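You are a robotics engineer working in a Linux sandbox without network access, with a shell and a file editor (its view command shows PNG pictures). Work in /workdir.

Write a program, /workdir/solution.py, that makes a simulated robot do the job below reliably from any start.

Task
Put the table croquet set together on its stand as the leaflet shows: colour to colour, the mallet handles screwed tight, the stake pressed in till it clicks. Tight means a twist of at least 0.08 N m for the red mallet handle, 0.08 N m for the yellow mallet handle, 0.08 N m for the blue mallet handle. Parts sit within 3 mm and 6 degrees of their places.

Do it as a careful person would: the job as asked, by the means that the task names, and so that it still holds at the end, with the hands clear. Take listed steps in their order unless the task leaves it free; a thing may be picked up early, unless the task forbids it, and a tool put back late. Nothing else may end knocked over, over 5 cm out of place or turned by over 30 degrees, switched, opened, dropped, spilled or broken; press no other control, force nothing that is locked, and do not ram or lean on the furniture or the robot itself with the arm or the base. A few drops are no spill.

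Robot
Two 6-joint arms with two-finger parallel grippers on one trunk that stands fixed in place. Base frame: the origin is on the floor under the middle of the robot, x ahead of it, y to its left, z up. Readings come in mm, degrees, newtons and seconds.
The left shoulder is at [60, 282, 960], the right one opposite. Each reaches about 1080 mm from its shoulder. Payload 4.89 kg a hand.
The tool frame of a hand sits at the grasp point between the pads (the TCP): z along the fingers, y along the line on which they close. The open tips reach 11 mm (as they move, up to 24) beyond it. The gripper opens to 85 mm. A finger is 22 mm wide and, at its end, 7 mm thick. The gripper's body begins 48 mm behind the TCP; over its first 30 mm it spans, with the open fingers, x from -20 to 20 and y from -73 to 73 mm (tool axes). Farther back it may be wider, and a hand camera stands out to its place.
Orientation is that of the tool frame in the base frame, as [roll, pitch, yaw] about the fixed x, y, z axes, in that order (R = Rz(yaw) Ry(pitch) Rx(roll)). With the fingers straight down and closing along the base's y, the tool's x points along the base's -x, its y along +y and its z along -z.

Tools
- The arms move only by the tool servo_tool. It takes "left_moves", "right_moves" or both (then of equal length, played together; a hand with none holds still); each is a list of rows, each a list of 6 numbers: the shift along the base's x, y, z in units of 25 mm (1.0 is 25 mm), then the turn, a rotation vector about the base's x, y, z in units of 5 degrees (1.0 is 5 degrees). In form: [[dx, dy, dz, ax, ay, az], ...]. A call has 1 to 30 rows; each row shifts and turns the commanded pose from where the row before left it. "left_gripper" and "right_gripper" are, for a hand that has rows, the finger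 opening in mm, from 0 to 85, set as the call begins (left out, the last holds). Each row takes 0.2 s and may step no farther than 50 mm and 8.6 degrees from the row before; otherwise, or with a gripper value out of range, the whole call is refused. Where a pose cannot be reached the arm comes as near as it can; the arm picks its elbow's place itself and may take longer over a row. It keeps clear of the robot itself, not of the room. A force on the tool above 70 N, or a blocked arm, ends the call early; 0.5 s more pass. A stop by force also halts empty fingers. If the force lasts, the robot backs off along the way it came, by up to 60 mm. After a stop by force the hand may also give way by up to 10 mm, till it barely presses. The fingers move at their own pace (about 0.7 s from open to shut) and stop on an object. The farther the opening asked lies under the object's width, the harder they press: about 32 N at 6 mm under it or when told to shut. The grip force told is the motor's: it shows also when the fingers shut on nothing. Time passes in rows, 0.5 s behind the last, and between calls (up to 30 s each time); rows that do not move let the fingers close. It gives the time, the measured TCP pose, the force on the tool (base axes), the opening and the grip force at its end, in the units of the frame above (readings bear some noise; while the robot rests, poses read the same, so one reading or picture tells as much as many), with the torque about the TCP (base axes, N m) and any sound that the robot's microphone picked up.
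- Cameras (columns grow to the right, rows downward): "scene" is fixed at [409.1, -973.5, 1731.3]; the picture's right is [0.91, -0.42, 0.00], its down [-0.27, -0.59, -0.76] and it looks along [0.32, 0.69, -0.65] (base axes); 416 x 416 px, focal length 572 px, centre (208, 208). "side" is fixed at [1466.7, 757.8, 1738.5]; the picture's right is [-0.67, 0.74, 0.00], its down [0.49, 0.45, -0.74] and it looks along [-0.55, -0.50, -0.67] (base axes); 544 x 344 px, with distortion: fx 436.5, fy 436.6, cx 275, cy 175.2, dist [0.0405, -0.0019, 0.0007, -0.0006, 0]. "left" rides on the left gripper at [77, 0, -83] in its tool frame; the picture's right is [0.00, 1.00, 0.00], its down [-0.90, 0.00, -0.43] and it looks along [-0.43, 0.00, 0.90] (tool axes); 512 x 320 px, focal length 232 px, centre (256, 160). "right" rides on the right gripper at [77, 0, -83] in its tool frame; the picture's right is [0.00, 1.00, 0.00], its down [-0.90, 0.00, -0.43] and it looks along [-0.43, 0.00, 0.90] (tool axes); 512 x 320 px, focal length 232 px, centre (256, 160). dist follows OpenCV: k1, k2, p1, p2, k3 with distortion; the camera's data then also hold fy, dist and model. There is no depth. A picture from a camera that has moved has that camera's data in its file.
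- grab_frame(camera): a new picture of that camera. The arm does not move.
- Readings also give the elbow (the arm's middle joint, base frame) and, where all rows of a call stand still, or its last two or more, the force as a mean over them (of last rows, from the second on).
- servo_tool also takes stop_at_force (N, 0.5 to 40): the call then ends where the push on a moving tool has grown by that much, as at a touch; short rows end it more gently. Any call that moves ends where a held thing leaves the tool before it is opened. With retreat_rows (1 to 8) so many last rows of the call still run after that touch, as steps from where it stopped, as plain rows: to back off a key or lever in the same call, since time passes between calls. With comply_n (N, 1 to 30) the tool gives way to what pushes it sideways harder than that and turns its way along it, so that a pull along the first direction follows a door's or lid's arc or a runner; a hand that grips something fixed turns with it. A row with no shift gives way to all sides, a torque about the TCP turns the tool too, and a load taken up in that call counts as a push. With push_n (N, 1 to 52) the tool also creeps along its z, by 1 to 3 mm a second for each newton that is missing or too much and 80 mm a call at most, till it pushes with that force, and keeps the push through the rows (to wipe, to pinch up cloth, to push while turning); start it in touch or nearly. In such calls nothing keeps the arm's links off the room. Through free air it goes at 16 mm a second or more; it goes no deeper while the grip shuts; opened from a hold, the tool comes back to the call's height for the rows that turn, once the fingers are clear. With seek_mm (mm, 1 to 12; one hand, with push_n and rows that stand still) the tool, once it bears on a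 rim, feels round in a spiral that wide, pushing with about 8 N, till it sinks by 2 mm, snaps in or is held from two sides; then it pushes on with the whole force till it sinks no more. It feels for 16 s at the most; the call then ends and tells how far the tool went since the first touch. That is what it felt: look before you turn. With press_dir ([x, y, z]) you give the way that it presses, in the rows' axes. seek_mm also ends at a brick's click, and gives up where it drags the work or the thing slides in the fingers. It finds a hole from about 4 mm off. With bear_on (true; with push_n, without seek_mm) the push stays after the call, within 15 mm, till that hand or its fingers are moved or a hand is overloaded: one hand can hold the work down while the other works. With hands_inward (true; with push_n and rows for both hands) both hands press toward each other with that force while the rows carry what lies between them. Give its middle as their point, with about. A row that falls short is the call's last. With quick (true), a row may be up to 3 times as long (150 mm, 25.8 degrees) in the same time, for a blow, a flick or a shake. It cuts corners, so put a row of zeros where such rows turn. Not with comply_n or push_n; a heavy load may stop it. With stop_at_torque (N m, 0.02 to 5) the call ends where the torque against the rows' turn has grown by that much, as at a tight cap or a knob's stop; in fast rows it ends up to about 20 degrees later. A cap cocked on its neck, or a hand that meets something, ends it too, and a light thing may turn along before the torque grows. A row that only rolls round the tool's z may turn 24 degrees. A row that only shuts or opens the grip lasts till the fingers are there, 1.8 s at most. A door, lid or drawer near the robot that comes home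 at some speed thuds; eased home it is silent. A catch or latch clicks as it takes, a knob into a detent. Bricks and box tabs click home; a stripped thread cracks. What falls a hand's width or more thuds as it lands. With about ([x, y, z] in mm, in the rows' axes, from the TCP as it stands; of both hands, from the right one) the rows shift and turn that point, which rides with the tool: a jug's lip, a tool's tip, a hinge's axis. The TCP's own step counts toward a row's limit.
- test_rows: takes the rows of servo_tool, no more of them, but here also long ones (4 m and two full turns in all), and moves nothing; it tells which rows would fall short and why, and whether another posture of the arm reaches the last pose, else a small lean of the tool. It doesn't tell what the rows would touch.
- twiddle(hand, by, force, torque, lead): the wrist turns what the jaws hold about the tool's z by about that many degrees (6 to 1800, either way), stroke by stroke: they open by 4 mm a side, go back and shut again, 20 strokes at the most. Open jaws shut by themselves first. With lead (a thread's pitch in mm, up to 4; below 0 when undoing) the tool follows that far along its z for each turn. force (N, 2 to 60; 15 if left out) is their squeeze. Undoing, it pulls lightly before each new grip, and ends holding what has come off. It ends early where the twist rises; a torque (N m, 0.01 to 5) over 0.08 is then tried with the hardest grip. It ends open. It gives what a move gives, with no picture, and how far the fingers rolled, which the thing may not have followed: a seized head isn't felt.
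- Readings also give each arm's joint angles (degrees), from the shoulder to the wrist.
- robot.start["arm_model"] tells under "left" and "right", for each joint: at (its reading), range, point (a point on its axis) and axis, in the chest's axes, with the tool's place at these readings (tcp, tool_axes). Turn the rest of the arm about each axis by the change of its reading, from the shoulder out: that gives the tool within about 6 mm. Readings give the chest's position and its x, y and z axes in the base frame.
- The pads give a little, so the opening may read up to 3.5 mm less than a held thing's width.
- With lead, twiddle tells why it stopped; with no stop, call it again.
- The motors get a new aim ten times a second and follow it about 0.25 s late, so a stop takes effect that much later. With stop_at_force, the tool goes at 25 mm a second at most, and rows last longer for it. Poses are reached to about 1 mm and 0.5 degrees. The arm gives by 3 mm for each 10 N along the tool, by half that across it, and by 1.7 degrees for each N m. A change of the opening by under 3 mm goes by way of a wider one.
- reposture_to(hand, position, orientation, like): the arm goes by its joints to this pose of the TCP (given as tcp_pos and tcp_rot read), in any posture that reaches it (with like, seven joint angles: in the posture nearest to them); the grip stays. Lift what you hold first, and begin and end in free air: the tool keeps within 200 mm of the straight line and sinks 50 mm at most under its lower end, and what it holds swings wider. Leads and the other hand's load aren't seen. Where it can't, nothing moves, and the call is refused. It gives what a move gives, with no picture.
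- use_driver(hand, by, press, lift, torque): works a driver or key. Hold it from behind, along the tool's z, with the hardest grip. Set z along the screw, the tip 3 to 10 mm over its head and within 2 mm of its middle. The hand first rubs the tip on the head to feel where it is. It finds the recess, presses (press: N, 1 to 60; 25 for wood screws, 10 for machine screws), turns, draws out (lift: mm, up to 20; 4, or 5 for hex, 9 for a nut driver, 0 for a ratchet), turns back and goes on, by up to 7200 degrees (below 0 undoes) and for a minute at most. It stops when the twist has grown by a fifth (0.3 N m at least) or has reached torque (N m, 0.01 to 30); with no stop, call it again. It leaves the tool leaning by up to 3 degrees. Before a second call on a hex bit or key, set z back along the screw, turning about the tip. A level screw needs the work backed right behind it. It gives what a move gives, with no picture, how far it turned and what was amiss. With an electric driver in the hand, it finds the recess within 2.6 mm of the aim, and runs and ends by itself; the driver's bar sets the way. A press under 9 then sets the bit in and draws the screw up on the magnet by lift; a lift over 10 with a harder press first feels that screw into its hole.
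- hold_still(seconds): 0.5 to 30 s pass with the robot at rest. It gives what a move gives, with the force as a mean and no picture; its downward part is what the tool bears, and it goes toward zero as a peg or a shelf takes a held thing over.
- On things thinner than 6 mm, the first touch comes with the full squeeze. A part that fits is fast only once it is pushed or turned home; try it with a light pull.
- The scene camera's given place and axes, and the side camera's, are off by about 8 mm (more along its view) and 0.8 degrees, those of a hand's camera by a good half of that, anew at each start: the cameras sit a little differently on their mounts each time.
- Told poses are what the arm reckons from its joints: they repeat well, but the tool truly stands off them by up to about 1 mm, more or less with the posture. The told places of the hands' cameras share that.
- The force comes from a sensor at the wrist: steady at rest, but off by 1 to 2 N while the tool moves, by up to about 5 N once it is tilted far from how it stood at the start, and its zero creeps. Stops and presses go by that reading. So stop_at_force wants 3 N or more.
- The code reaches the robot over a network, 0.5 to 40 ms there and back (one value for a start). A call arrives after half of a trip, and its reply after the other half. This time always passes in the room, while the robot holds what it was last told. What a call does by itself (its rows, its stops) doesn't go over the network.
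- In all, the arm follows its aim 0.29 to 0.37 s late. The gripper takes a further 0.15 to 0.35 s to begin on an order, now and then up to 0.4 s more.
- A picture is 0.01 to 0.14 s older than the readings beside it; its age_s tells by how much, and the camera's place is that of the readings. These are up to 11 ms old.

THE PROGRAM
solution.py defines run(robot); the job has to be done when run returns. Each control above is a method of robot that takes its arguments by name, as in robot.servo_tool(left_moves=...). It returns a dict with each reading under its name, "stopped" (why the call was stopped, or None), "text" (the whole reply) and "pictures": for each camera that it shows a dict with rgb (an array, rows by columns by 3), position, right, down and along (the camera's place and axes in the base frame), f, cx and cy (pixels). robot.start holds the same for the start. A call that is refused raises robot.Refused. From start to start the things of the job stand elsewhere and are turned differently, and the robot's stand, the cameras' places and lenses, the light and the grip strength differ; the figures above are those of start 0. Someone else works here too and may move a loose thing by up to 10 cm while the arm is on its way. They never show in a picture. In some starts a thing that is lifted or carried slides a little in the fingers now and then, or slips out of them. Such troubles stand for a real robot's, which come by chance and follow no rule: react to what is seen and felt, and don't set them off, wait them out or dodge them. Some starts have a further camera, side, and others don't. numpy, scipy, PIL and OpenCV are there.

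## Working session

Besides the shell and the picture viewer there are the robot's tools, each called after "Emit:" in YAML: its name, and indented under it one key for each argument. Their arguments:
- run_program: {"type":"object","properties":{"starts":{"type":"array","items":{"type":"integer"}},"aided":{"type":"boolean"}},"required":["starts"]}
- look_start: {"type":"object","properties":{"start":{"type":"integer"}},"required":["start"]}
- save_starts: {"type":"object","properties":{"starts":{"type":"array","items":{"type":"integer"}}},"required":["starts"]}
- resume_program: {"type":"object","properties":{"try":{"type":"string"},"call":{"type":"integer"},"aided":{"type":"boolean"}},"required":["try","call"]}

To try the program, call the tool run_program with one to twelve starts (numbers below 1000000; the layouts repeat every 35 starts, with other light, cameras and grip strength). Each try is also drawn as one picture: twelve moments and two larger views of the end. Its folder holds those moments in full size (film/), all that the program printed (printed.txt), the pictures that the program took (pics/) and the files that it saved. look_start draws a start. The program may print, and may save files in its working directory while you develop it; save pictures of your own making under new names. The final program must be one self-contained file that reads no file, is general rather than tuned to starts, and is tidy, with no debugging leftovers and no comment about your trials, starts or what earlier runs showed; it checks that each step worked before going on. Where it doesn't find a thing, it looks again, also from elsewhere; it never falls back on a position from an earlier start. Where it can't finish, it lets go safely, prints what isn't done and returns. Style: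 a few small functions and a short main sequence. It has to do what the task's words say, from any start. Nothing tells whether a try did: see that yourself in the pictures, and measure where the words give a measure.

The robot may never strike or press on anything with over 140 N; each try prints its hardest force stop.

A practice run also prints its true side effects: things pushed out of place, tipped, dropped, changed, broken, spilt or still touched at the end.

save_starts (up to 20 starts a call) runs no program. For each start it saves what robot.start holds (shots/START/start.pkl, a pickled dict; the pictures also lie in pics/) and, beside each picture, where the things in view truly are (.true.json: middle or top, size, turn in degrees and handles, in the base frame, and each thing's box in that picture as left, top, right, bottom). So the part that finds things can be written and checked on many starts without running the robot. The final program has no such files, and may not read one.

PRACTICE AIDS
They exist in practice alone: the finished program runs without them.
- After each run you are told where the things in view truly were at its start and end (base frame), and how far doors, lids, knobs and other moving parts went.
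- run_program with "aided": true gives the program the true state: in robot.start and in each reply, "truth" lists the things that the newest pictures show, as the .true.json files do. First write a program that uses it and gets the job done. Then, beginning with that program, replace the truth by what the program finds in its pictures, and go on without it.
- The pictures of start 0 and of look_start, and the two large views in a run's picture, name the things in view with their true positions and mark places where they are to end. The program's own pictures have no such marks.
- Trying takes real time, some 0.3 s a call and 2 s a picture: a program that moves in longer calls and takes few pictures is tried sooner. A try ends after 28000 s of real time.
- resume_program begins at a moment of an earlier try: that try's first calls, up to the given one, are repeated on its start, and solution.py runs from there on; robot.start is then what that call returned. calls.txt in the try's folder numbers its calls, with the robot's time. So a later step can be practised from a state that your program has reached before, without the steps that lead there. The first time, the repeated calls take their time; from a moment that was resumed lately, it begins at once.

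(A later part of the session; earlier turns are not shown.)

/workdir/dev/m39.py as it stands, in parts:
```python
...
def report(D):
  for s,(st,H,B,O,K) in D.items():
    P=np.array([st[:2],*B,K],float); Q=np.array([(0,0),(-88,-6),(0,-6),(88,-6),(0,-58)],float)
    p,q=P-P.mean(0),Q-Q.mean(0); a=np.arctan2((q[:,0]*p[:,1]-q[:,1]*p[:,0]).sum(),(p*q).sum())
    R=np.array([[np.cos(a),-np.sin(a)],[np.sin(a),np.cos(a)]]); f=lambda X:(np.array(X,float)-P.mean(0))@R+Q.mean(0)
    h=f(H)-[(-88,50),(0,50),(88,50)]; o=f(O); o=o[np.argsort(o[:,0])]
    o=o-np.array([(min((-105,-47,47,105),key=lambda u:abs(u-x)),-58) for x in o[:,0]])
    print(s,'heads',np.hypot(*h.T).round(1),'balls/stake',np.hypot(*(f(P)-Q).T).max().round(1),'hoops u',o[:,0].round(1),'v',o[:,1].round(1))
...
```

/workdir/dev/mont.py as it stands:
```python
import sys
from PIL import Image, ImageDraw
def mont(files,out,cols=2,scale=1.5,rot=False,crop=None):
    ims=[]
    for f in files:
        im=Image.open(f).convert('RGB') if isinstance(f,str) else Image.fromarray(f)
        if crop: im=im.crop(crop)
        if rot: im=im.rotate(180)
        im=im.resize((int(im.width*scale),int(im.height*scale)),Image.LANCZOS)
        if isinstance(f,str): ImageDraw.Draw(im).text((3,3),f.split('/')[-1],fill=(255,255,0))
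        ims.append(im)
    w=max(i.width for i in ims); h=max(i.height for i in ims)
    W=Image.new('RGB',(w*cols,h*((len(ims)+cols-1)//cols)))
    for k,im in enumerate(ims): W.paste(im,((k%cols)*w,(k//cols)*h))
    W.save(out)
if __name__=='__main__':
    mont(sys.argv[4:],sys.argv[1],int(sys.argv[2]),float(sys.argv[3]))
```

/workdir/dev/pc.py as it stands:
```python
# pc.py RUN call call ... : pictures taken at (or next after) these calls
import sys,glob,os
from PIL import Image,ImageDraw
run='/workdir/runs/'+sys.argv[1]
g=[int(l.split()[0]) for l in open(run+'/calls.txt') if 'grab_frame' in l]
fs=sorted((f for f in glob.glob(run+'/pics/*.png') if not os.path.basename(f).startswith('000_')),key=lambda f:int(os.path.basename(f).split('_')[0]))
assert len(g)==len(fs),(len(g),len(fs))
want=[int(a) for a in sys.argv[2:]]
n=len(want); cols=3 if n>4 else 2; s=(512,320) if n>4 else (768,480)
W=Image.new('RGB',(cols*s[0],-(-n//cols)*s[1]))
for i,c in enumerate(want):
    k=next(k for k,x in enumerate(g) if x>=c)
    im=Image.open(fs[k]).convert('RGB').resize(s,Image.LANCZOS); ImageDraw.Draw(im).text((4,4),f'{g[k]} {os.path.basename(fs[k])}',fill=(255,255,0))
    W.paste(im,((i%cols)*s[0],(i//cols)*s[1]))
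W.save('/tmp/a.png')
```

View /tmp/b.png

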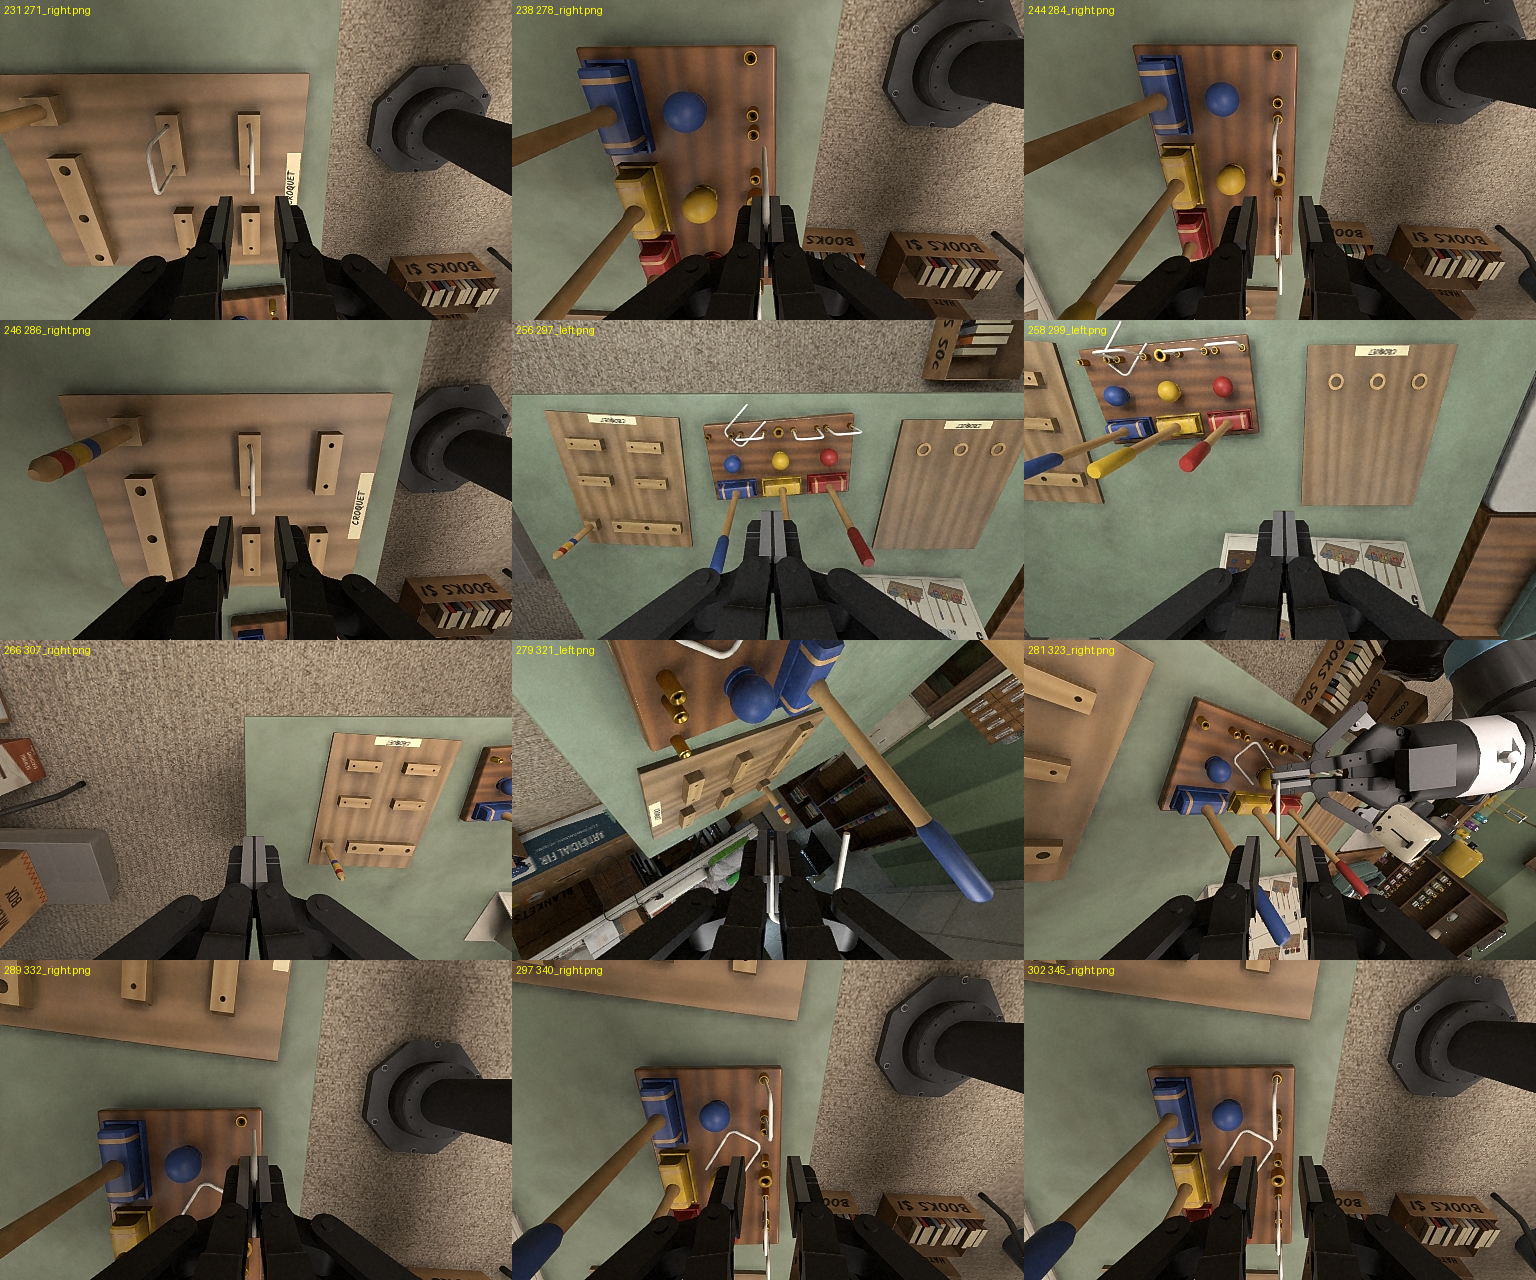

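View /tmp/a.png

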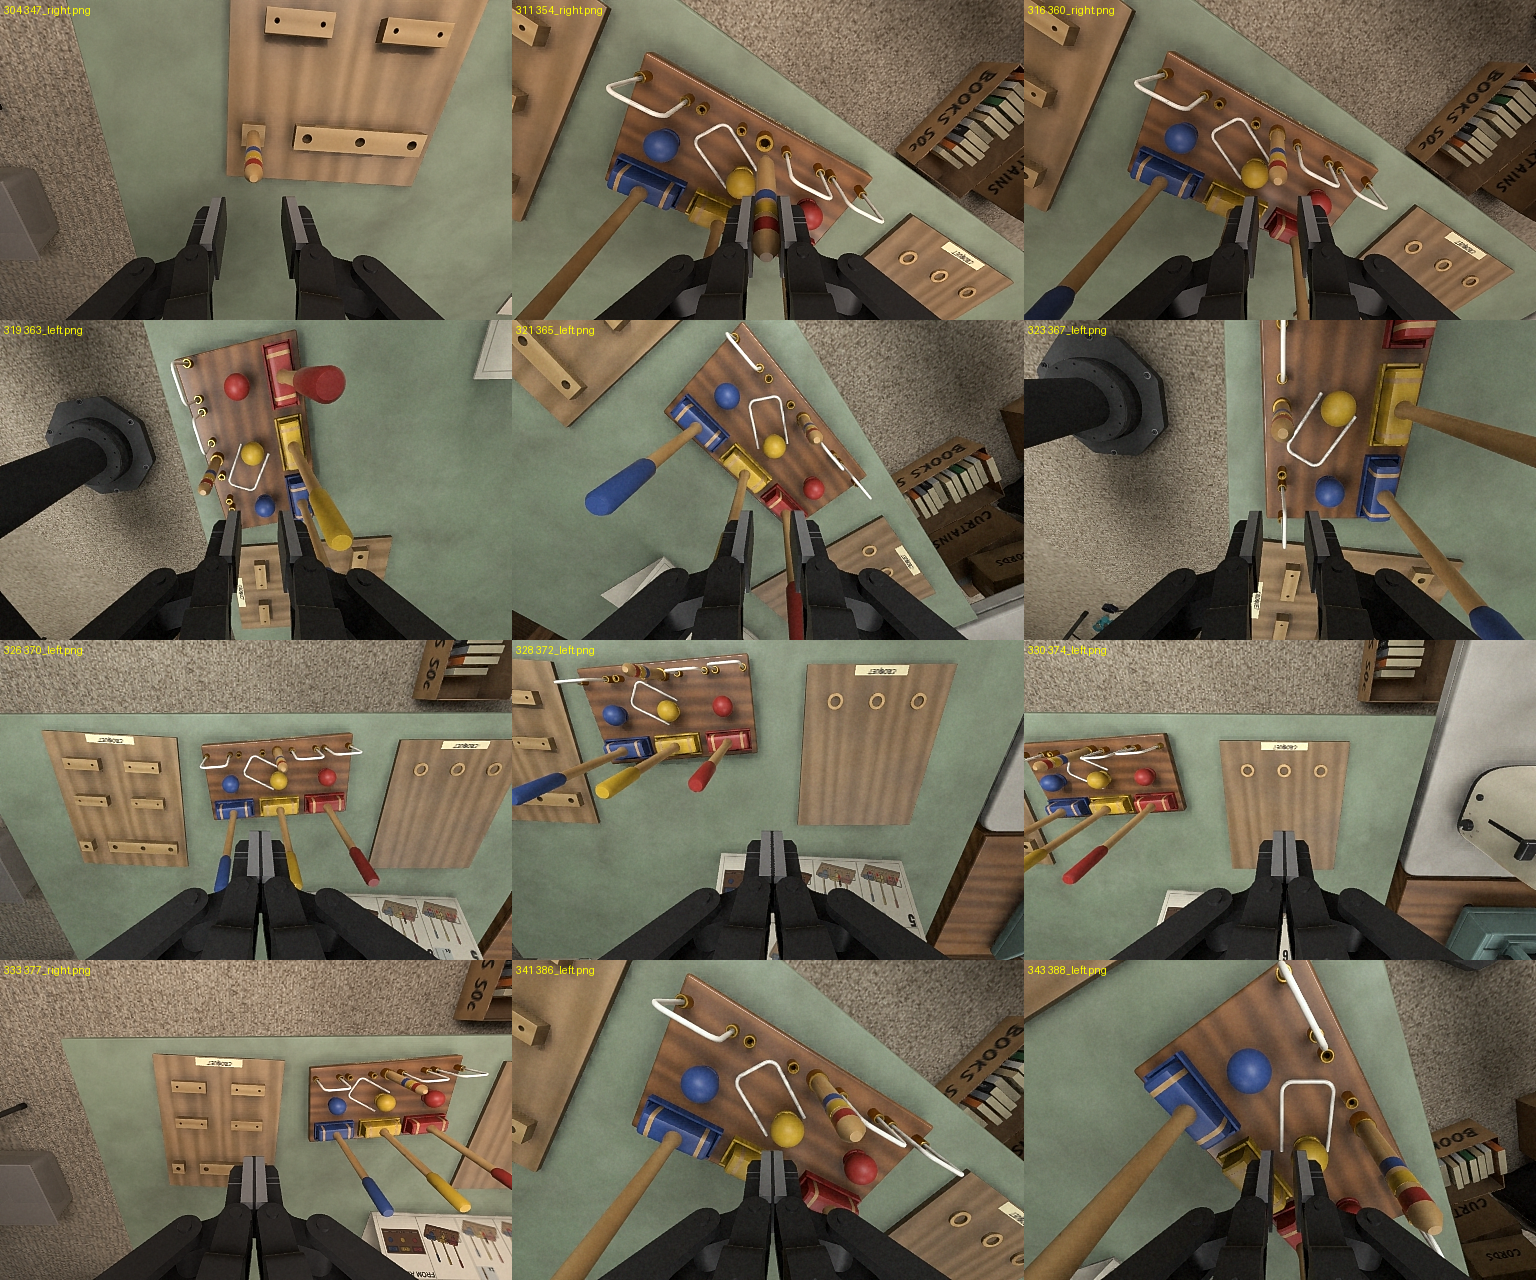

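```bash
cd /workdir; python3 dev/pc.py 044_start333 343 349 351 353 360 362 372 374 376 383 385 395; cp /tmp/a.png /tmp/b.png; python3 dev/pc.py 044_start333 397 399 408 410 414 420; ls runs/044_start333/film; ls runs/044_start333/pics | sed -n '150,175p'
```

```text
00_0s.png
01_42s.png
02_92s.png
03_134s.png
04_195s.png
05_245s.png
06_410s.png
07_553s.png
08_816s.png
09_1122s.png
10_1247s.png
11_1383s.png
367_left.png
370_left.json
370_left.png
372_left.json
372_left.png
374_left.json
374_left.png
377_right.json
377_right.png
379_right.json
379_right.png
382_right.json
382_right.png
384_left.json
384_left.png
386_left.json
386_left.png
388_left.json
388_left.png
394_left.json
394_left.png
396_left.json
396_left.png
398_left.json
398_left.png
406_left.json
```

View /tmp/b.png

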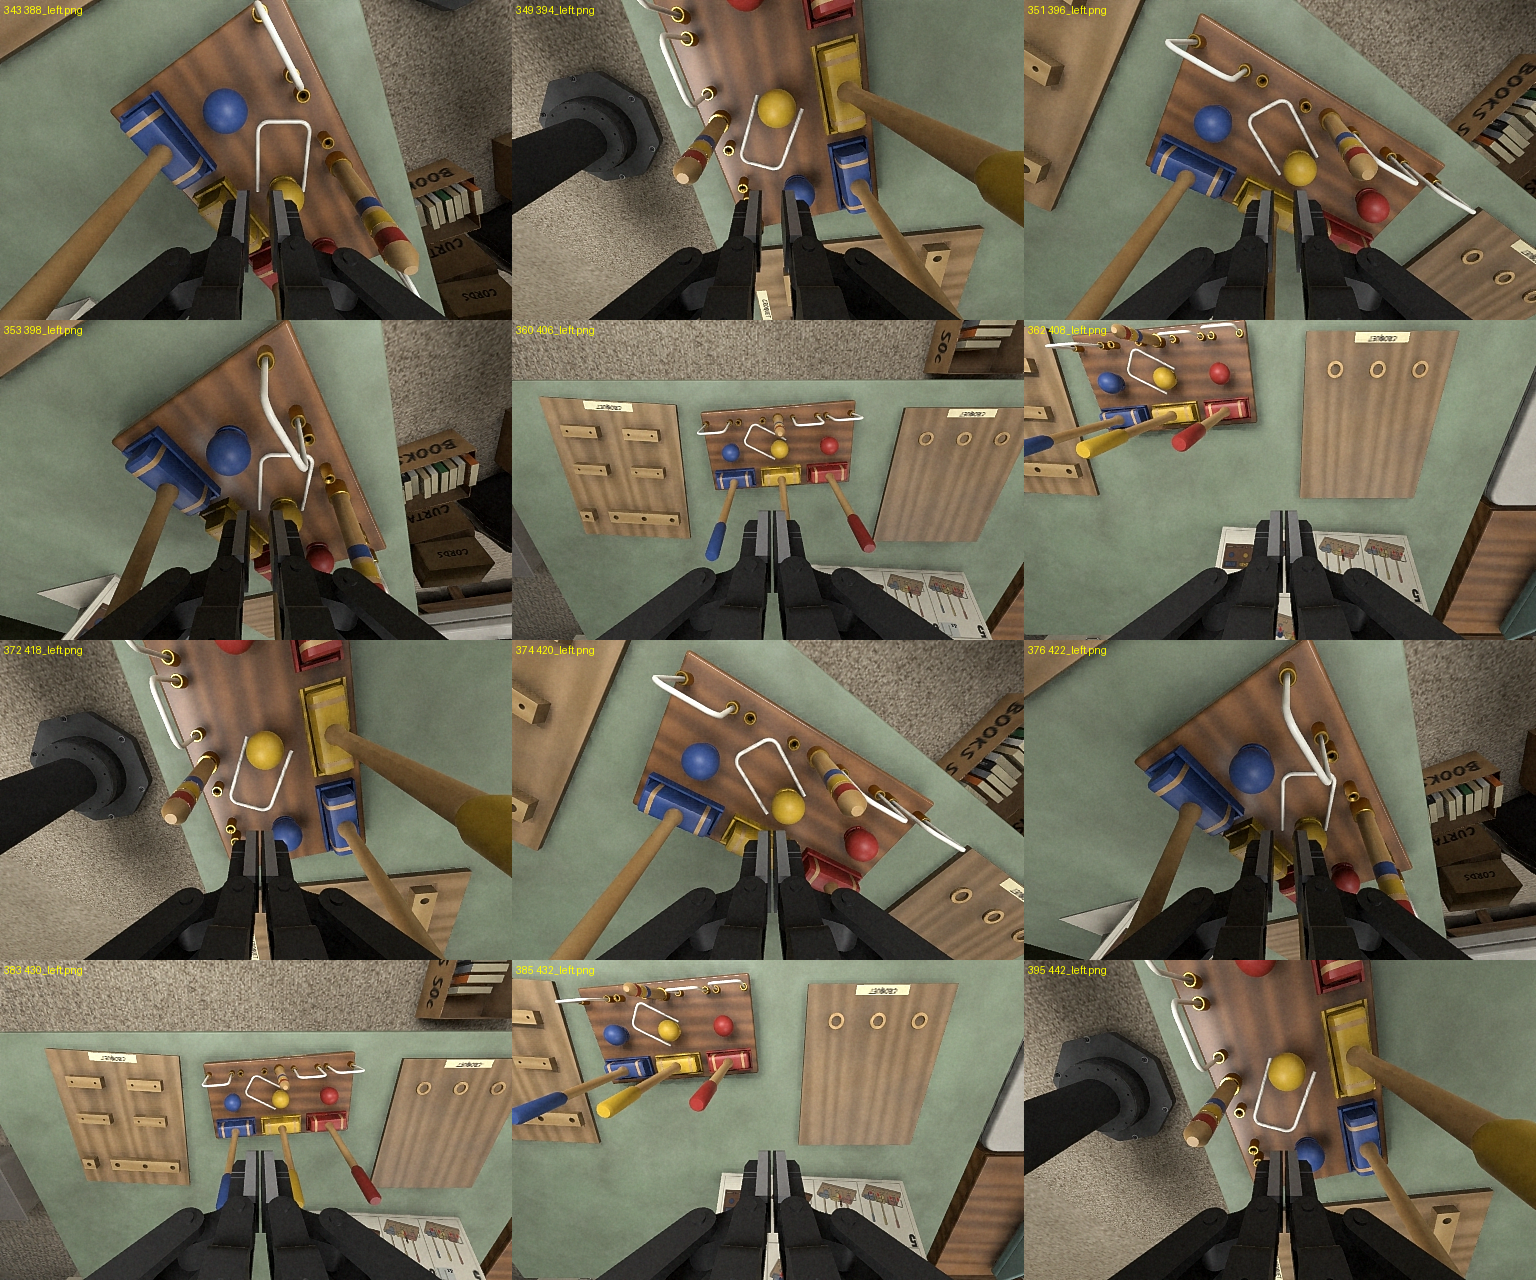

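View /tmp/a.png

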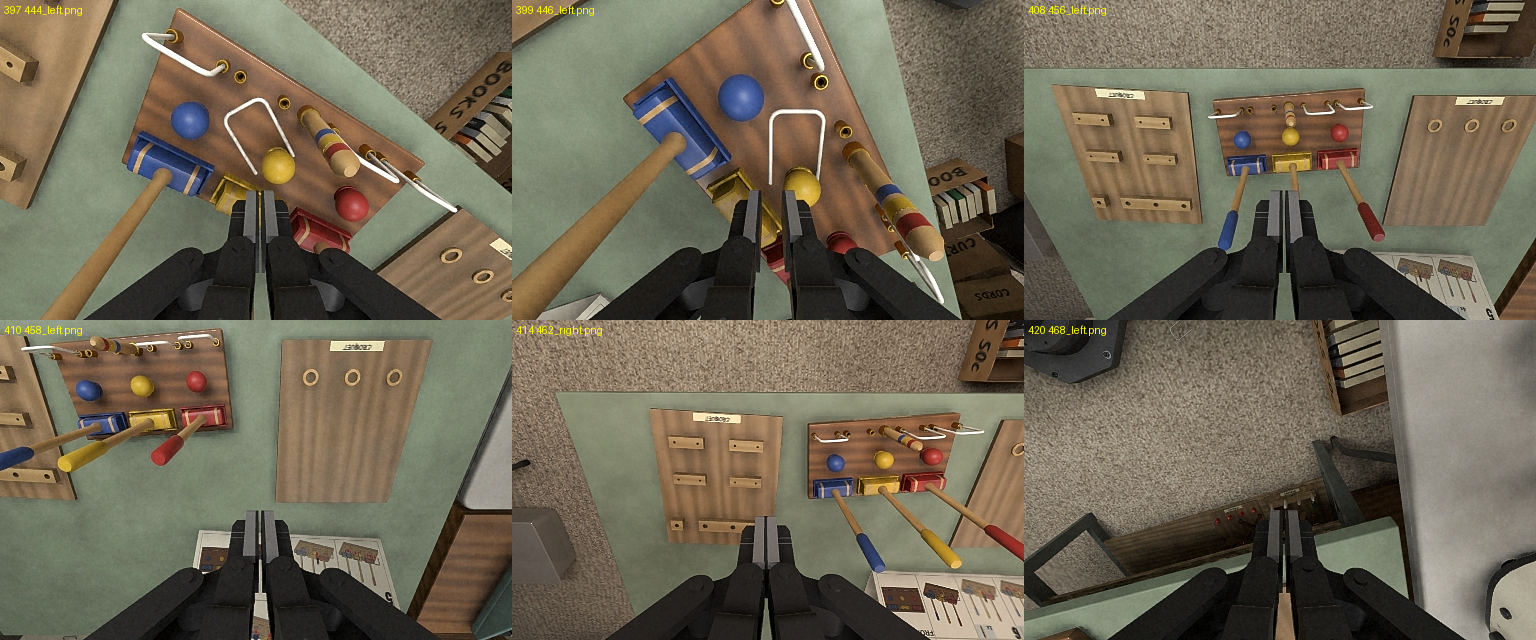

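```bash
cd /workdir/dev; cat > m44.py <<'E'
from m39 import report
D={
324:((679,97,82),[(617,17),(629,104),(641,190)],[(673,9),(685,96),(697,183)],[(729,42),(721,-15),(749,193),(743,135)],(736,89)),
326:((768,-12,152),[(821,-98),(743,-56),(666,-14)],[(848,-49),(771,-7),(693,35)],[(888,-10),(837,16),(753,60),(703,89)],(795,39)),
327:((729,-101,41),[(629,-121),(696,-64),(763,-6)],[(666,-163),(733,-106),(800,-48)],[(732,-176),(688,-214),(847,-78),(802,-115)],(767,-145)),
328:((724,16,6),[(631,57),(719,66),(806,74)],[(637,1),(724,10),(812,19)],[(682,-45),(625,-51),(834,-33),(776,-37)],(729,-42)),
329:((708,123,93),[(664,32),(659,120),(653,208)],[(720,36),(714,124),(709,212)],[(768,79),(771,22),(761,232),(765,174)],(766,127)),
330:((713,-25,-178),[(802,-72),(715,-75),(627,-78)],[(801,-16),(713,-19),(625,-23)],[(758,33),(815,38),(606,28),(663,30)],(711,33)),
331:((777,66,22),[(677,81),(758,113),(840,145)],[(697,28),(779,61),(861,93)],[(755,-5),(700,-27),(895,52),(842,29)],(798,12)),
332:((720,5,-96),[(779,87),(769,0),(760,-88)],[(723,93),(714,6),(704,-82)],[(666,58),(650,-93),(656,-35)],(662,11)),
334:((784,12,90),[(733,-76),(734,12),(734,100)],[(789,-76),(790,12),(790,100)],[(841,-36),(840,-93),(840,117),(840,58)],(842,12)),
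335:((719,-28,121),[(721,-130),(676,-54),(631,21)],[(769,-101),(724,-25),(679,50)],[(792,-39),(822,-88),(716,92),(745,43)],(768,1)),
}
report(D)
E
python3 m44.py; cd ..; sed -n '343,348p;353,359p;376,382p;399,407p' runs/044_start333/calls.txt | tr '\n' ';'; echo; grep -c . runs/039_*/printed.txt runs/040_*/printed.txt | grep -v ':1$'; for s in 306 307 308 314 323; do echo "== $s"; cat runs/0{39,40}_start$s/printed.txt 2>/dev/null| uniq -c | head -8; done; cat dev/t_log.py | head -60; cat runs/044_start333/pics/388_left.json
```

```text
324 heads [0.6 0.5 1. ] balls/stake 0.4 hoops u [-0.1 -0.5 -0.5 -0.2] v [ 1.   0.9 -0.2  1.7]
326 heads [0.4 1.  0.7] balls/stake 0.4 hoops u [ 0.3 -0.5  0.3  0.1] v [-1.1  0.3  1.5 -0.2]
327 heads [0.9 1.  0.3] balls/stake 0.4 hoops u [ 0.2  0.4 -0.8 -0.5] v [-0.9 -0.7 -0.1 -1.3]
328 heads [0.2 0.5 0.5] balls/stake 0.5 hoops u [ 0.1 -0.6 -0.3 -0.1] v [ 1.3  1.6  0.1 -1.8]
329 heads [0.5 0.8 0.2] balls/stake 0.5 hoops u [-0.2 -1.1 -0.1  0. ] v [ 1.7  1.1 -1.8 -1.4]
330 heads [1.1 0.2 0.7] balls/stake 0.3 hoops u [ 0.8 -0.1  1.   0. ] v [-1.1  1.6  0.9  0.6]
331 heads [0.8 0.6 0.3] balls/stake 0.4 hoops u [-0.7  0.6 -0.  -0.3] v [-0.4 -0.1 -0.5  1.4]
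332 heads [0.2 0.6 0.1] balls/stake 0.5 hoops u [ 0.  -0.4 -0.1] v [-1.1 -1.1 -0.8]
334 heads [0.5 0.4 0.4] balls/stake 0.4 hoops u [ 0.2 -0.8 -0.8  0.2] v [1.3 0.6 2.  2.3]
335 heads [0.5 0.2 0.7] balls/stake 0.6 hoops u [ 0.9  0.4  0.9 -0.2] v [-0.2  0.5 -1.1 -1.3]
343 978.4 s grab_frame;344 980.0 s servo_tool;345 982.1 s servo_tool;346 983.0 s servo_tool;347 984.9 s servo_tool;348 991.1 s servo_tool;353 1002.0 s grab_frame;354 1003.5 s servo_tool;355 1006.1 s servo_tool;356 1007.4 s servo_tool;357 1010.1 s servo_tool;358 1011.3 s servo_tool;359 1015.0 s servo_tool;376 1054.8 s grab_frame;377 1056.3 s servo_tool;378 1058.9 s servo_tool;379 1060.2 s servo_tool;380 1062.9 s servo_tool;381 1064.1 s servo_tool;382 1067.8 s servo_tool;399 1105.3 s grab_frame;400 1106.8 s servo_tool;401 1109.6 s servo_tool;402 1110.9 s servo_tool;403 1113.8 s servo_tool;404 1115.4 s servo_tool;405 1116.9 s servo_tool;406 1122.2 s servo_tool;407 1125.3 s servo_tool;
runs/039_start304/printed.txt:2
runs/039_start306/printed.txt:2
runs/039_start307/printed.txt:2
runs/039_start308/printed.txt:5
runs/040_start314/printed.txt:16
runs/040_start323/printed.txt:3
== 306
      1 yellow mallet head: it slipped out of the fingers
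      1 The set is together.
== 307
      1 red mallet head: it slipped out of the fingers
      1 The set is together.
== 308
      1 hoop 2: it slipped out of the fingers
      3 hoop 4: it slipped out of the fingers
      1 The set is together.
== 314
      1 hoop 2: it does not sit in its place
      1 stake: it slipped out of the fingers
      1 stake: it was not found
      1 red ball: it does not sit in its place
      5 red ball: it was not found
      1 red mallet handle: it does not sit in its place
      5 red mallet handle: it was not found
      1 Not done: red ball, red mallet handle
== 323
      2 blue mallet head: it slipped out of the fingers
      1 The set is together.
import sys,time,pickle,glob
import numpy as np
np.set_printoptions(suppress=True,precision=1,linewidth=200,legacy='1.25')
exec(''.join(open(f).read() for f in sorted(glob.glob('/workdir/dev/src/*.py'))))
from mont import mont
def load(run): return pickle.load(open(glob.glob(f'/workdir/runs/{run}/log.pkl')[0],'rb'))
def getview(L,i,final=False):
    v=L['views'][i]; return View(v['pic'],v['tool'],v['opening'],L['mounts'][v['side']] if final else v['mount'],v['tint'])
def draw(v,items,scale=2,dim=True):
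    im=v.rgb*(0.6+0.4*v.open[...,None]) if dim else v.rgb.copy()
    im=cv2.resize(im.clip(0,255).astype(np.uint8),None,fx=scale,fy=scale,interpolation=cv2.INTER_CUBIC)
    for part,pose in items:
        for P,_ in part.pieces:
            h=cv2.convexHull(v.project(carried(pose,P)).astype(np.float32)); cv2.polylines(im,[np.int32(((h+.5)*scale-.5).clip(-2000,4000)*16)],True,(255,0,255),1,cv2.LINE_AA,4)
    return im
def paints(v):
    P=v.paint; im=np.zeros(v.rgb.shape)
    for k,c in dict(table=(0,70,0),wood=(60,30,0),pale=(200,140,100),red=(255,0,0),yellow=(255,255,0),blue=(0,60,255),white=(255,255,255)).items():
        m=P[k][...,None]; im=im*(1-m)+m*c
    return im.astype(np.uint8)
def alltruth(L,idx=None):
    d={}
    for i,v in enumerate(L['views']):
        if idx is None or i in idx:
            for t in v['truth'] or []: d[(t['name'],tuple(t['centre']))]=t
    return list(d.values())
def tname(part): return {'ball':part.name.replace('ball','croquet ball'),'hoop':'wire hoop','stake':'striped stake','stand':'croquet stand'}.get(part.kind,part.name)
def terr(part,pose,T):
    c=part.centre(pose)+(0,0,8*(part.kind=='stand')); C=[t for t in T if t['name']==tname(part)]
    if not C: return None,None
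    t=min(C,key=lambda t:norm(c-t['centre'])); return c-t['centre'],t
PARTS={p.name:p for p in [make_stand(),*make_parts()]}
def crop(v,items,point,r=70,scale=3,h=None):
    c=v.project(np.array([point],float))[0]; h=h or r; x,y=int(np.clip(c[0],r,512-r)),int(np.clip(c[1],h,320-h))
    return draw(v,items,scale,False)[scale*(y-h):scale*(y+h),scale*(x-r):scale*(x+r)]
{"position": [709.5, 14.1, 938.5], "right": [-0.8866, 0.4624, 0.0022], "down": [0.414, 0.7917, 0.4492], "along": [0.206, 0.3991, -0.8935], "f": 232.3, "cx": 256.0, "cy": 160.0, "age_s": 0.039}
```

```bash
cd /workdir/dev; cat src/b_vision.py
```

```text
# ------------------------------------------------------------------ seeing

def ramp(value, width):
    return np.clip(0.5 + value / width, 0, 1).astype(np.float32)


def peaks(image, width):
    """How far an image rises in spots and lines that are narrower than a width."""
    return cv2.morphologyEx(image, cv2.MORPH_TOPHAT, np.ones((width, width), np.uint8))


def sample(image, pixels):
    flat = pixels.reshape(-1, 2).astype(np.float32)
    rows = np.vstack([flat, np.zeros((-len(flat) % 512, 2), np.float32)]).reshape(-1, 512, 2)
    values = cv2.remap(image, rows, None, cv2.INTER_LINEAR, borderMode=cv2.BORDER_REPLICATE)
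    return values.reshape(-1, *image.shape[2:])[:len(flat)].reshape(pixels.shape[:-1] + image.shape[2:])


def table_grid(pitch):
    """Points on the table top, as rows along x and columns along y."""
    x, y = np.meshgrid(*[np.arange(low, high, pitch) for low, high in WORK_AREA.T], indexing="ij")
    return np.stack([x, y, np.full(x.shape, TABLE)], -1)


class View:
    """A picture of a hand camera, with a map for each paint."""

    def __init__(self, picture, tool, opening, mount, tint=None):
        self.rgb = cv2.GaussianBlur(picture["rgb"].astype(np.float32), (0, 0), 0.6)
        self.focal, self.centre = picture["f"], np.array([picture["cx"], picture["cy"]]) - 0.5
        told = shift(*picture["position"])
        told[:3, :3] = Rotation.from_matrix(np.array([picture["right"], picture["down"], picture["along"]]).T).as_matrix()
        self.camera, self.tool = told @ mount, tool
        self.open = np.zeros(self.rgb.shape[:2], np.float32)
        self.open[3:-3, 3:-3] = 1
        for block in finger_blocks(opening) + [(0, 0, -60, 20, 70, 12)]:
            self.hide(carried(tool, slab(*block[3:5], 0.1, -block[5], block[5]) + block[:3]))
        light = np.log(self.rgb + 4)
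        hue = light[..., :2] - light[..., 1:]
        self.tint = self.table_tint(hue) if tint is None else tint
        a, b = np.moveaxis(np.float32(hue - self.tint), -1, 0)
        wire = int(np.clip(700 / max(self.camera[2, 3] - 830, 1), 2, 6))
        ridge = peaks(light[..., 2], 11)
        ridge -= 0.03 * cv2.medianBlur(np.uint8(100 * ridge.clip(0, 2)), 21)  # a speckled floor has no wires
        white = ramp(ridge - 0.08, 0.2) * ramp(0.25 - abs(b - 0.05), 0.15) * ramp(0.2 - abs(a), 0.15)
        shaded = ramp(peaks(-a, 11) - 0.1, 0.1) * ramp(0.3 - abs(b - 0.15), 0.15) * ramp(0.2 - abs(a - 0.05), 0.15)
        patches = cv2.dilate(cv2.blur(white, (4 * wire + 3,) * 2), np.ones((4 * wire + 3,) * 2, np.uint8))
        red, blue = a - 0.5 * b, -b - 0.5 * a
        self.paint = {
            "red": ramp(red - 0.5, 0.3),
            "yellow": ramp(b - 0.7 * a - 0.5, 0.3) * ramp(0.5 - a, 0.2),
            "blue": ramp(blue - 0.25, 0.3),
            "red band": np.maximum(ramp(red - 0.5, 0.3), ramp(peaks(red, 7) - 0.17, 0.15)),
            "blue band": np.maximum(ramp(blue - 0.25, 0.3), ramp(peaks(blue, 7) - 0.25, 0.2)),
            "wood": ramp(a - 0.07, 0.15),
            "table": ramp(0.06 - a, 0.1) * ramp(b - 0.05, 0.1) * ramp(light[..., 1] - 3.9, 0.3),
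            "pale": ramp(b - 0.27 - 0.3 * a, 0.15) * ramp(0.85 - b, 0.2) * ramp(a - 0.08, 0.1),
            "white": white * ramp(0.55 - patches, 0.1),
            "wire": np.maximum(white, shaded),
            "hole": ramp(peaks(-np.log(self.rgb.max(2) + 4), 29) - 0.3, 0.3)}
        self.paint["pale band"] = np.maximum(self.paint["pale"], ramp(peaks(light[..., 1], 9) - 0.15, 0.2))
        self.blot = {name: cv2.dilate(paint, np.ones((3, 3), np.uint8)) for name, paint in self.paint.items()}

    def table_tint(self, hue):
        """The camera's colour cast, from the green table top."""
        pixels = self.project(table_grid(10).reshape(-1, 3))
        hues = sample(hue, pixels[sample(self.open, pixels) > 0.9])
        green = hues[abs(hues[:, 0] - np.percentile(hues[:, 0], 25)) < 0.05]
        return np.median(green, 0) - (-0.05, 0.18)

    def project(self, points, camera=None):
        camera = self.camera if camera is None else camera
        local = (points - camera[:3, 3]) @ camera[:3, :3]
        return self.centre + self.focal * local[..., :2] / np.maximum(local[..., 2:], 5)

    def hide(self, points):
        """Leave out the part of the picture that a convex shape covers."""
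        corners = cv2.convexHull(np.int32(self.project(points).round()))
        cv2.fillConvexPoly(self.open, corners, 0)
        cv2.polylines(self.open, [corners], True, 0, 2)

    def without(self, parts):
        """This picture with some parts left out."""
        view = copy.copy(self)
        view.open = self.open.copy()
        for part in parts:
            for points, _ in part.pieces:
                view.hide(carried(part.pose, points))
        return view

    def spots(self, paint, height):
        """Points at a height over the work area that show a paint, about 3 mm apart."""
        rows, columns = np.nonzero(self.paint[paint] * self.open > 0.55)
        rays = np.c_[(np.c_[columns, rows] - self.centre) / self.focal, np.ones(len(rows))] @ self.camera[:3, :3].T
        rays = rays[rays[:, 2] < -0.4]
        points = self.camera[:3, 3] + rays * (height - self.camera[2, 3]) / rays[:, 2:]
        points = points[((points[:, :2] > WORK_AREA[0]) & (points[:, :2] < WORK_AREA[1])).all(1)]
        return points[np.unique((points[:, :2] / 3).round() @ (1000, 1), return_index=True)[1]]

    def outward(self, part, poses):
        """For poses of a round part, the way from its axis to the side that the camera sees."""
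        way, axis = self.camera[:3, 3] - part.anchor(poses), poses[:, :3, 2]
        way -= axis * (way * axis).sum(1, keepdims=True)
        return part.girth * way / (norm(way, axis=1, keepdims=True) + 1e-6)

    def edges(self, part, pose, camera, reach):
        """Points of a part's visible outlines with their normals, and how far out the picture has an edge (or nan)."""
        found = [np.zeros((0, 7))]
        covered = np.zeros(self.open.shape, np.float32)
        for points, paint in part.in_sight((inv(pose) @ camera)[:3, 3]):
            points, normals = outline(points, self.project(carried(pose, points), camera))
            pixels = self.project(carried(pose, points), camera)
            seen = sample(self.open, pixels + 2 * normals) * sample(self.open, pixels) - sample(covered, pixels + normals) > 0.9
            cv2.fillConvexPoly(covered, np.int32(16 * pixels), 1, shift=4)
            if seen.any():
                offset = self.nearest_edge(pixels[seen], normals[seen], paint, reach)
                found.append(np.c_[points[seen], normals[seen], (pixels * normals).sum(1)[seen] + offset, offset])
        return np.vstack(found)

    def nearest_edge(self, pixels, normals, paint, reach):
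        """How far along each normal a paint ends in an edge of the picture (or nan)."""
        offsets = np.arange(-reach - 2, reach + 2.1, 0.5)
        across = pixels[:, None] + offsets[:, None] * normals[:, None]
        inside, colour = sample(self.paint[paint], across), sample(self.rgb, across)
        slope = norm(colour[:, 5:-3] - colour[:, 3:-5], axis=2)
        gate = np.maximum(inside[:, :-8], inside[:, 2:-6]) * (1 - 0.7 * inside[:, 8:])
        peak = (slope >= np.roll(slope, 1, 1)) & (slope > np.roll(slope, -1, 1)) & (slope > 5) & (gate > 0.25)
        peak[:, [0, -1]] = False
        merit = peak * gate * np.sqrt(slope) * np.exp(-0.5 * (offsets[4:-4] / reach) ** 2)
        best, each = merit.argmax(1).clip(1, slope.shape[1] - 2), np.arange(len(pixels))
        before, at, after = (slope[each, best + i] for i in (-1, 0, 1))
        offset = offsets[4:-4][best] + 0.25 * (after - before) / np.maximum(2 * at - before - after, 1e-3)
        return np.where(merit.max(1) > 0, offset, np.nan)


def outline(points, pixels):
    """Evenly spread points on the outline of a convex shape, with its outward normals in the picture."""
    corners = cv2.convexHull(pixels.astype(np.float32), returnPoints=False).ravel()
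    following = np.roll(corners, -1)
    sides = pixels[following] - pixels[corners]
    lengths = norm(sides, axis=1) + 1e-9
    starts = np.r_[0, np.cumsum(lengths)]
    along = np.linspace(0, starts[-1], int(np.clip(starts[-1] / 2.5, 8, 200)), endpoint=False)
    k = np.searchsorted(starts, along, "right") - 1
    share = ((along - starts[k]) / lengths[k])[:, None]
    return points[corners[k]] * (1 - share) + points[following[k]] * share, sides[k, ::-1] * (1, -1) / lengths[k, None]


def fit(views, part, pose, pivot, spread, reaches=(9, 5, 2, 2), seen=None):
    """Move a part about a pivot till its outlines lie on the pictures' edges.

    spread holds the likely shifts and turns in the pivot's axes; six more free the camera's mount too.
    seen holds a first pose for each picture, where these differ. Gives the pose and the change of the mount."""
    spread = np.r_[spread, np.zeros(12 - len(spread))]
    free, local = np.eye(12)[spread > 0] * spread, inv(pivot) @ pose

    def unpack(x):
        x = x @ free
        return pivot @ shift(*x[:3]) @ turn(*x[3:6]) @ local, shift(*x[6:9]) @ turn(*x[9:])

    def misses(x):
        pose, mount = unpack(x)
        return np.concatenate([(view.project(carried(pose, e[:, :3]), view.camera @ mount) * e[:, 3:5]).sum(1) - e[:, 5]
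                               for view, e in zip(views, edges)])

    x, unit = np.zeros(len(free)), np.eye(len(free))
    for reach in reaches:
        pose, mount = unpack(x)
        edges = [view.edges(part, start, view.camera @ mount, reach) for view, start in zip(views, seen or [pose] * len(views))]
        edges, seen = [e[np.isfinite(e[:, 6])] for e in edges], None
        for _ in range(3):
            miss = misses(x)
            slopes = np.stack([(misses(x + 1e-3 * one) - miss) / 1e-3 for one in unit], 1)
            weighted = 0.4 * slopes.T / (1 + (miss / (0.25 * reach)) ** 2)
            x = x - np.linalg.solve(weighted @ slopes + unit, weighted @ miss + x)
    return unpack(x)


def painted(views, part, poses, wary=0.0):
    """For each pose, the share of a part's probes that show their paint; near pictures count more.

    wary is how much it counts against a pose that probes are out of sight in all pictures."""
    total, count, shown = np.zeros(len(poses)), np.zeros(len(poses)), np.zeros((len(part.probes), len(poses)))
    for view in views:
        points = carried(poses, np.array([point for point, _ in part.probes], float)) + view.outward(part, poses)[:, None]
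        weight = np.minimum(1, 480 / norm(points[:, 0] - view.camera[:3, 3], axis=1)) ** 4
        pixels = view.project(points).swapaxes(0, 1)
        seen = sample(view.open, pixels)
        total += weight * sum(seen[i] * sample(view.blot[paint], pixels[i]) for i, (_, paint) in enumerate(part.probes))
        count += weight * seen.sum(0)
        shown = np.maximum(shown, seen)
    return total / np.maximum(count, min(0.4 * len(part.probes), 5)) * (1 - wary * (1 - shown.mean(0)))


def match(views, part, pose):
    """How well a part at a pose agrees with the pictures, from 0 to 1."""
    offsets = np.concatenate([view.edges(part, pose, view.camera, 2)[:, 6] for view in views])
    return np.nansum(np.exp(-0.5 * offsets ** 2)) / max(len(offsets), 12) * painted(views, part, pose[None])[0]


def likeliest(views, part, poses, margin=0.07):
    """The pose that matches best and its score. The first stands unless another is clearly better."""
    scores = np.array([match(views, part, pose) for pose in poses])
    best = scores.argmax() if scores.max() > scores[0] + margin else 0
    return poses[best], scores[best]


def refine(views, part, pose):
    """The pose of a free part and its score, from a rough pose. It most likely lies or stands level."""
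    pivot = shift(*part.anchor(pose))
    if part.kind in ("stand", "ball"):
        return likeliest(views, part, [fit(views, part, pose, pivot, (8, 8, 0, 0, 0, 4) if part.kind == "stand" else (8, 8, 3, 0, 0, 0))[0]])
    axis = pose[:3, abs(pose[2, :3]).argmax()]
    tilt = np.cross(axis * np.sign(axis[2]), UP)
    level = pivot @ turn(*tilt / (norm(tilt) + 1e-9) * np.degrees(np.arcsin(norm(tilt)))) @ inv(pivot) @ pose
    if part.kind != "head" and pose[2, 2] > 0.9:
        tries = [(level, 0.4)] + [(pose, 6)] * (part.kind != "hoop")
        return likeliest(views, part, [fit(views, part, start, pivot, (6, 6, 0, sway, sway, 8))[0] for start, sway in tries], 0.15)
    tries = [(pose, 0.3), (pose, 8)] + [(level, 0.3)] * int(norm(tilt) > 0.02)
    tries += [(level @ shift(along), 0.3) for along in (-8, 8) if part.kind == "head"]      # a band may be taken for an end
    poses = [fit(views, part, start, pivot, (6, 6, 3, sway, sway, 8))[0] for start, sway in tries]
    return likeliest(views, part, [pose for pose in poses if part.points(pose)[:, 2].min() > TABLE - 6] or poses)


def shows_hole(view, pose):
    """Whether a mallet head has its hole on the face that a pose has it on."""
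    middle, *sides = (sample(view.paint["hole"], view.project(carried(pose @ shift(x), lathe((3, 13))))).mean() for x in (0, -14, 14))
    return middle - min(sides) > 0.4


def leg_tip(view, pose):
    """How far the nearer tip of a hoop, seen edge on, lies from where a pose has it: across the wire, then along it."""
    def wire(x, y):
        points = np.stack(np.broadcast_arrays(x * np.sign((inv(pose) @ view.camera)[0, 3]), y, 0), -1)
        return sample(view.paint["wire"], view.project(carried(pose, points)))

    offsets, stretch = np.arange(-9, 9.1, 0.25)[:, None], np.arange(0.5, 4, 0.5)
    centred = sum(weight * wire(10 + 2 * stretch, offsets / 2 + y) for y, weight in ((-2.4, -1), (-1.2, 1), (1.2, 1), (2.4, -1)))
    across = offsets[centred.mean(1).argmax(), 0] / 2 if centred.mean(1).max() > 0.6 else 0
    ending = (wire(23.5 + offsets - stretch, across) - wire(23.5 + offsets + stretch, across)).mean(1)
    along = offsets[ending.argmax(), 0] if ending.max() > 0.7 else 0
    return along * np.sign((inv(pose) @ view.camera)[0, 3]), across, 0


def over(stand, points, margin=0):
    return (abs(carried(inv(stand), points)[..., :2]) < np.add((135, 77.5), margin)).all(-1)


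def guesses(views, part, stand, doubt, count=6):
    """Rough poses at which a part's probes show their paints, the best and least doubtful first, apart from each other."""
    anchor, paint = part.probes[0]
    poses = [np.zeros((0, 4, 4))]
    for view, (attitude, height, yaws) in itertools.product(views, part.rests):
        spots = view.spots(paint, TABLE + height)
        if stand is not None:
            raised = view.spots(paint, TABLE + height + 18)
            spots = np.vstack([spots[~over(stand, spots)], raised[over(stand, raised)]])
        if len(spots):
            spots = spots[::1 + len(spots) * yaws // 25000]
            turned = np.tile(spins(yaws) @ attitude @ shift(*-np.array(anchor)), (len(spots), 1, 1))
            turned[:, :3, 3] += np.repeat(spots, yaws, 0)
            turned[:, :3, 3] -= view.outward(part, turned)
            poses.append(turned[np.argsort(-painted([view], part, turned, 0.6))[:600]])
    poses = np.concatenate(poses)
    if not len(poses):
        return
    share, middles = painted(views, part, poses, 0.6), part.centre(poses)
    merit = (share > 0.35) * (1 + share - 0.5 * doubt(poses))
    for _ in range(count):
        best = merit.argmax()
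        if merit[best] <= 0:
            return
        yield poses[best]
        merit[norm(middles - middles[best], axis=1) < 14] = 0
```

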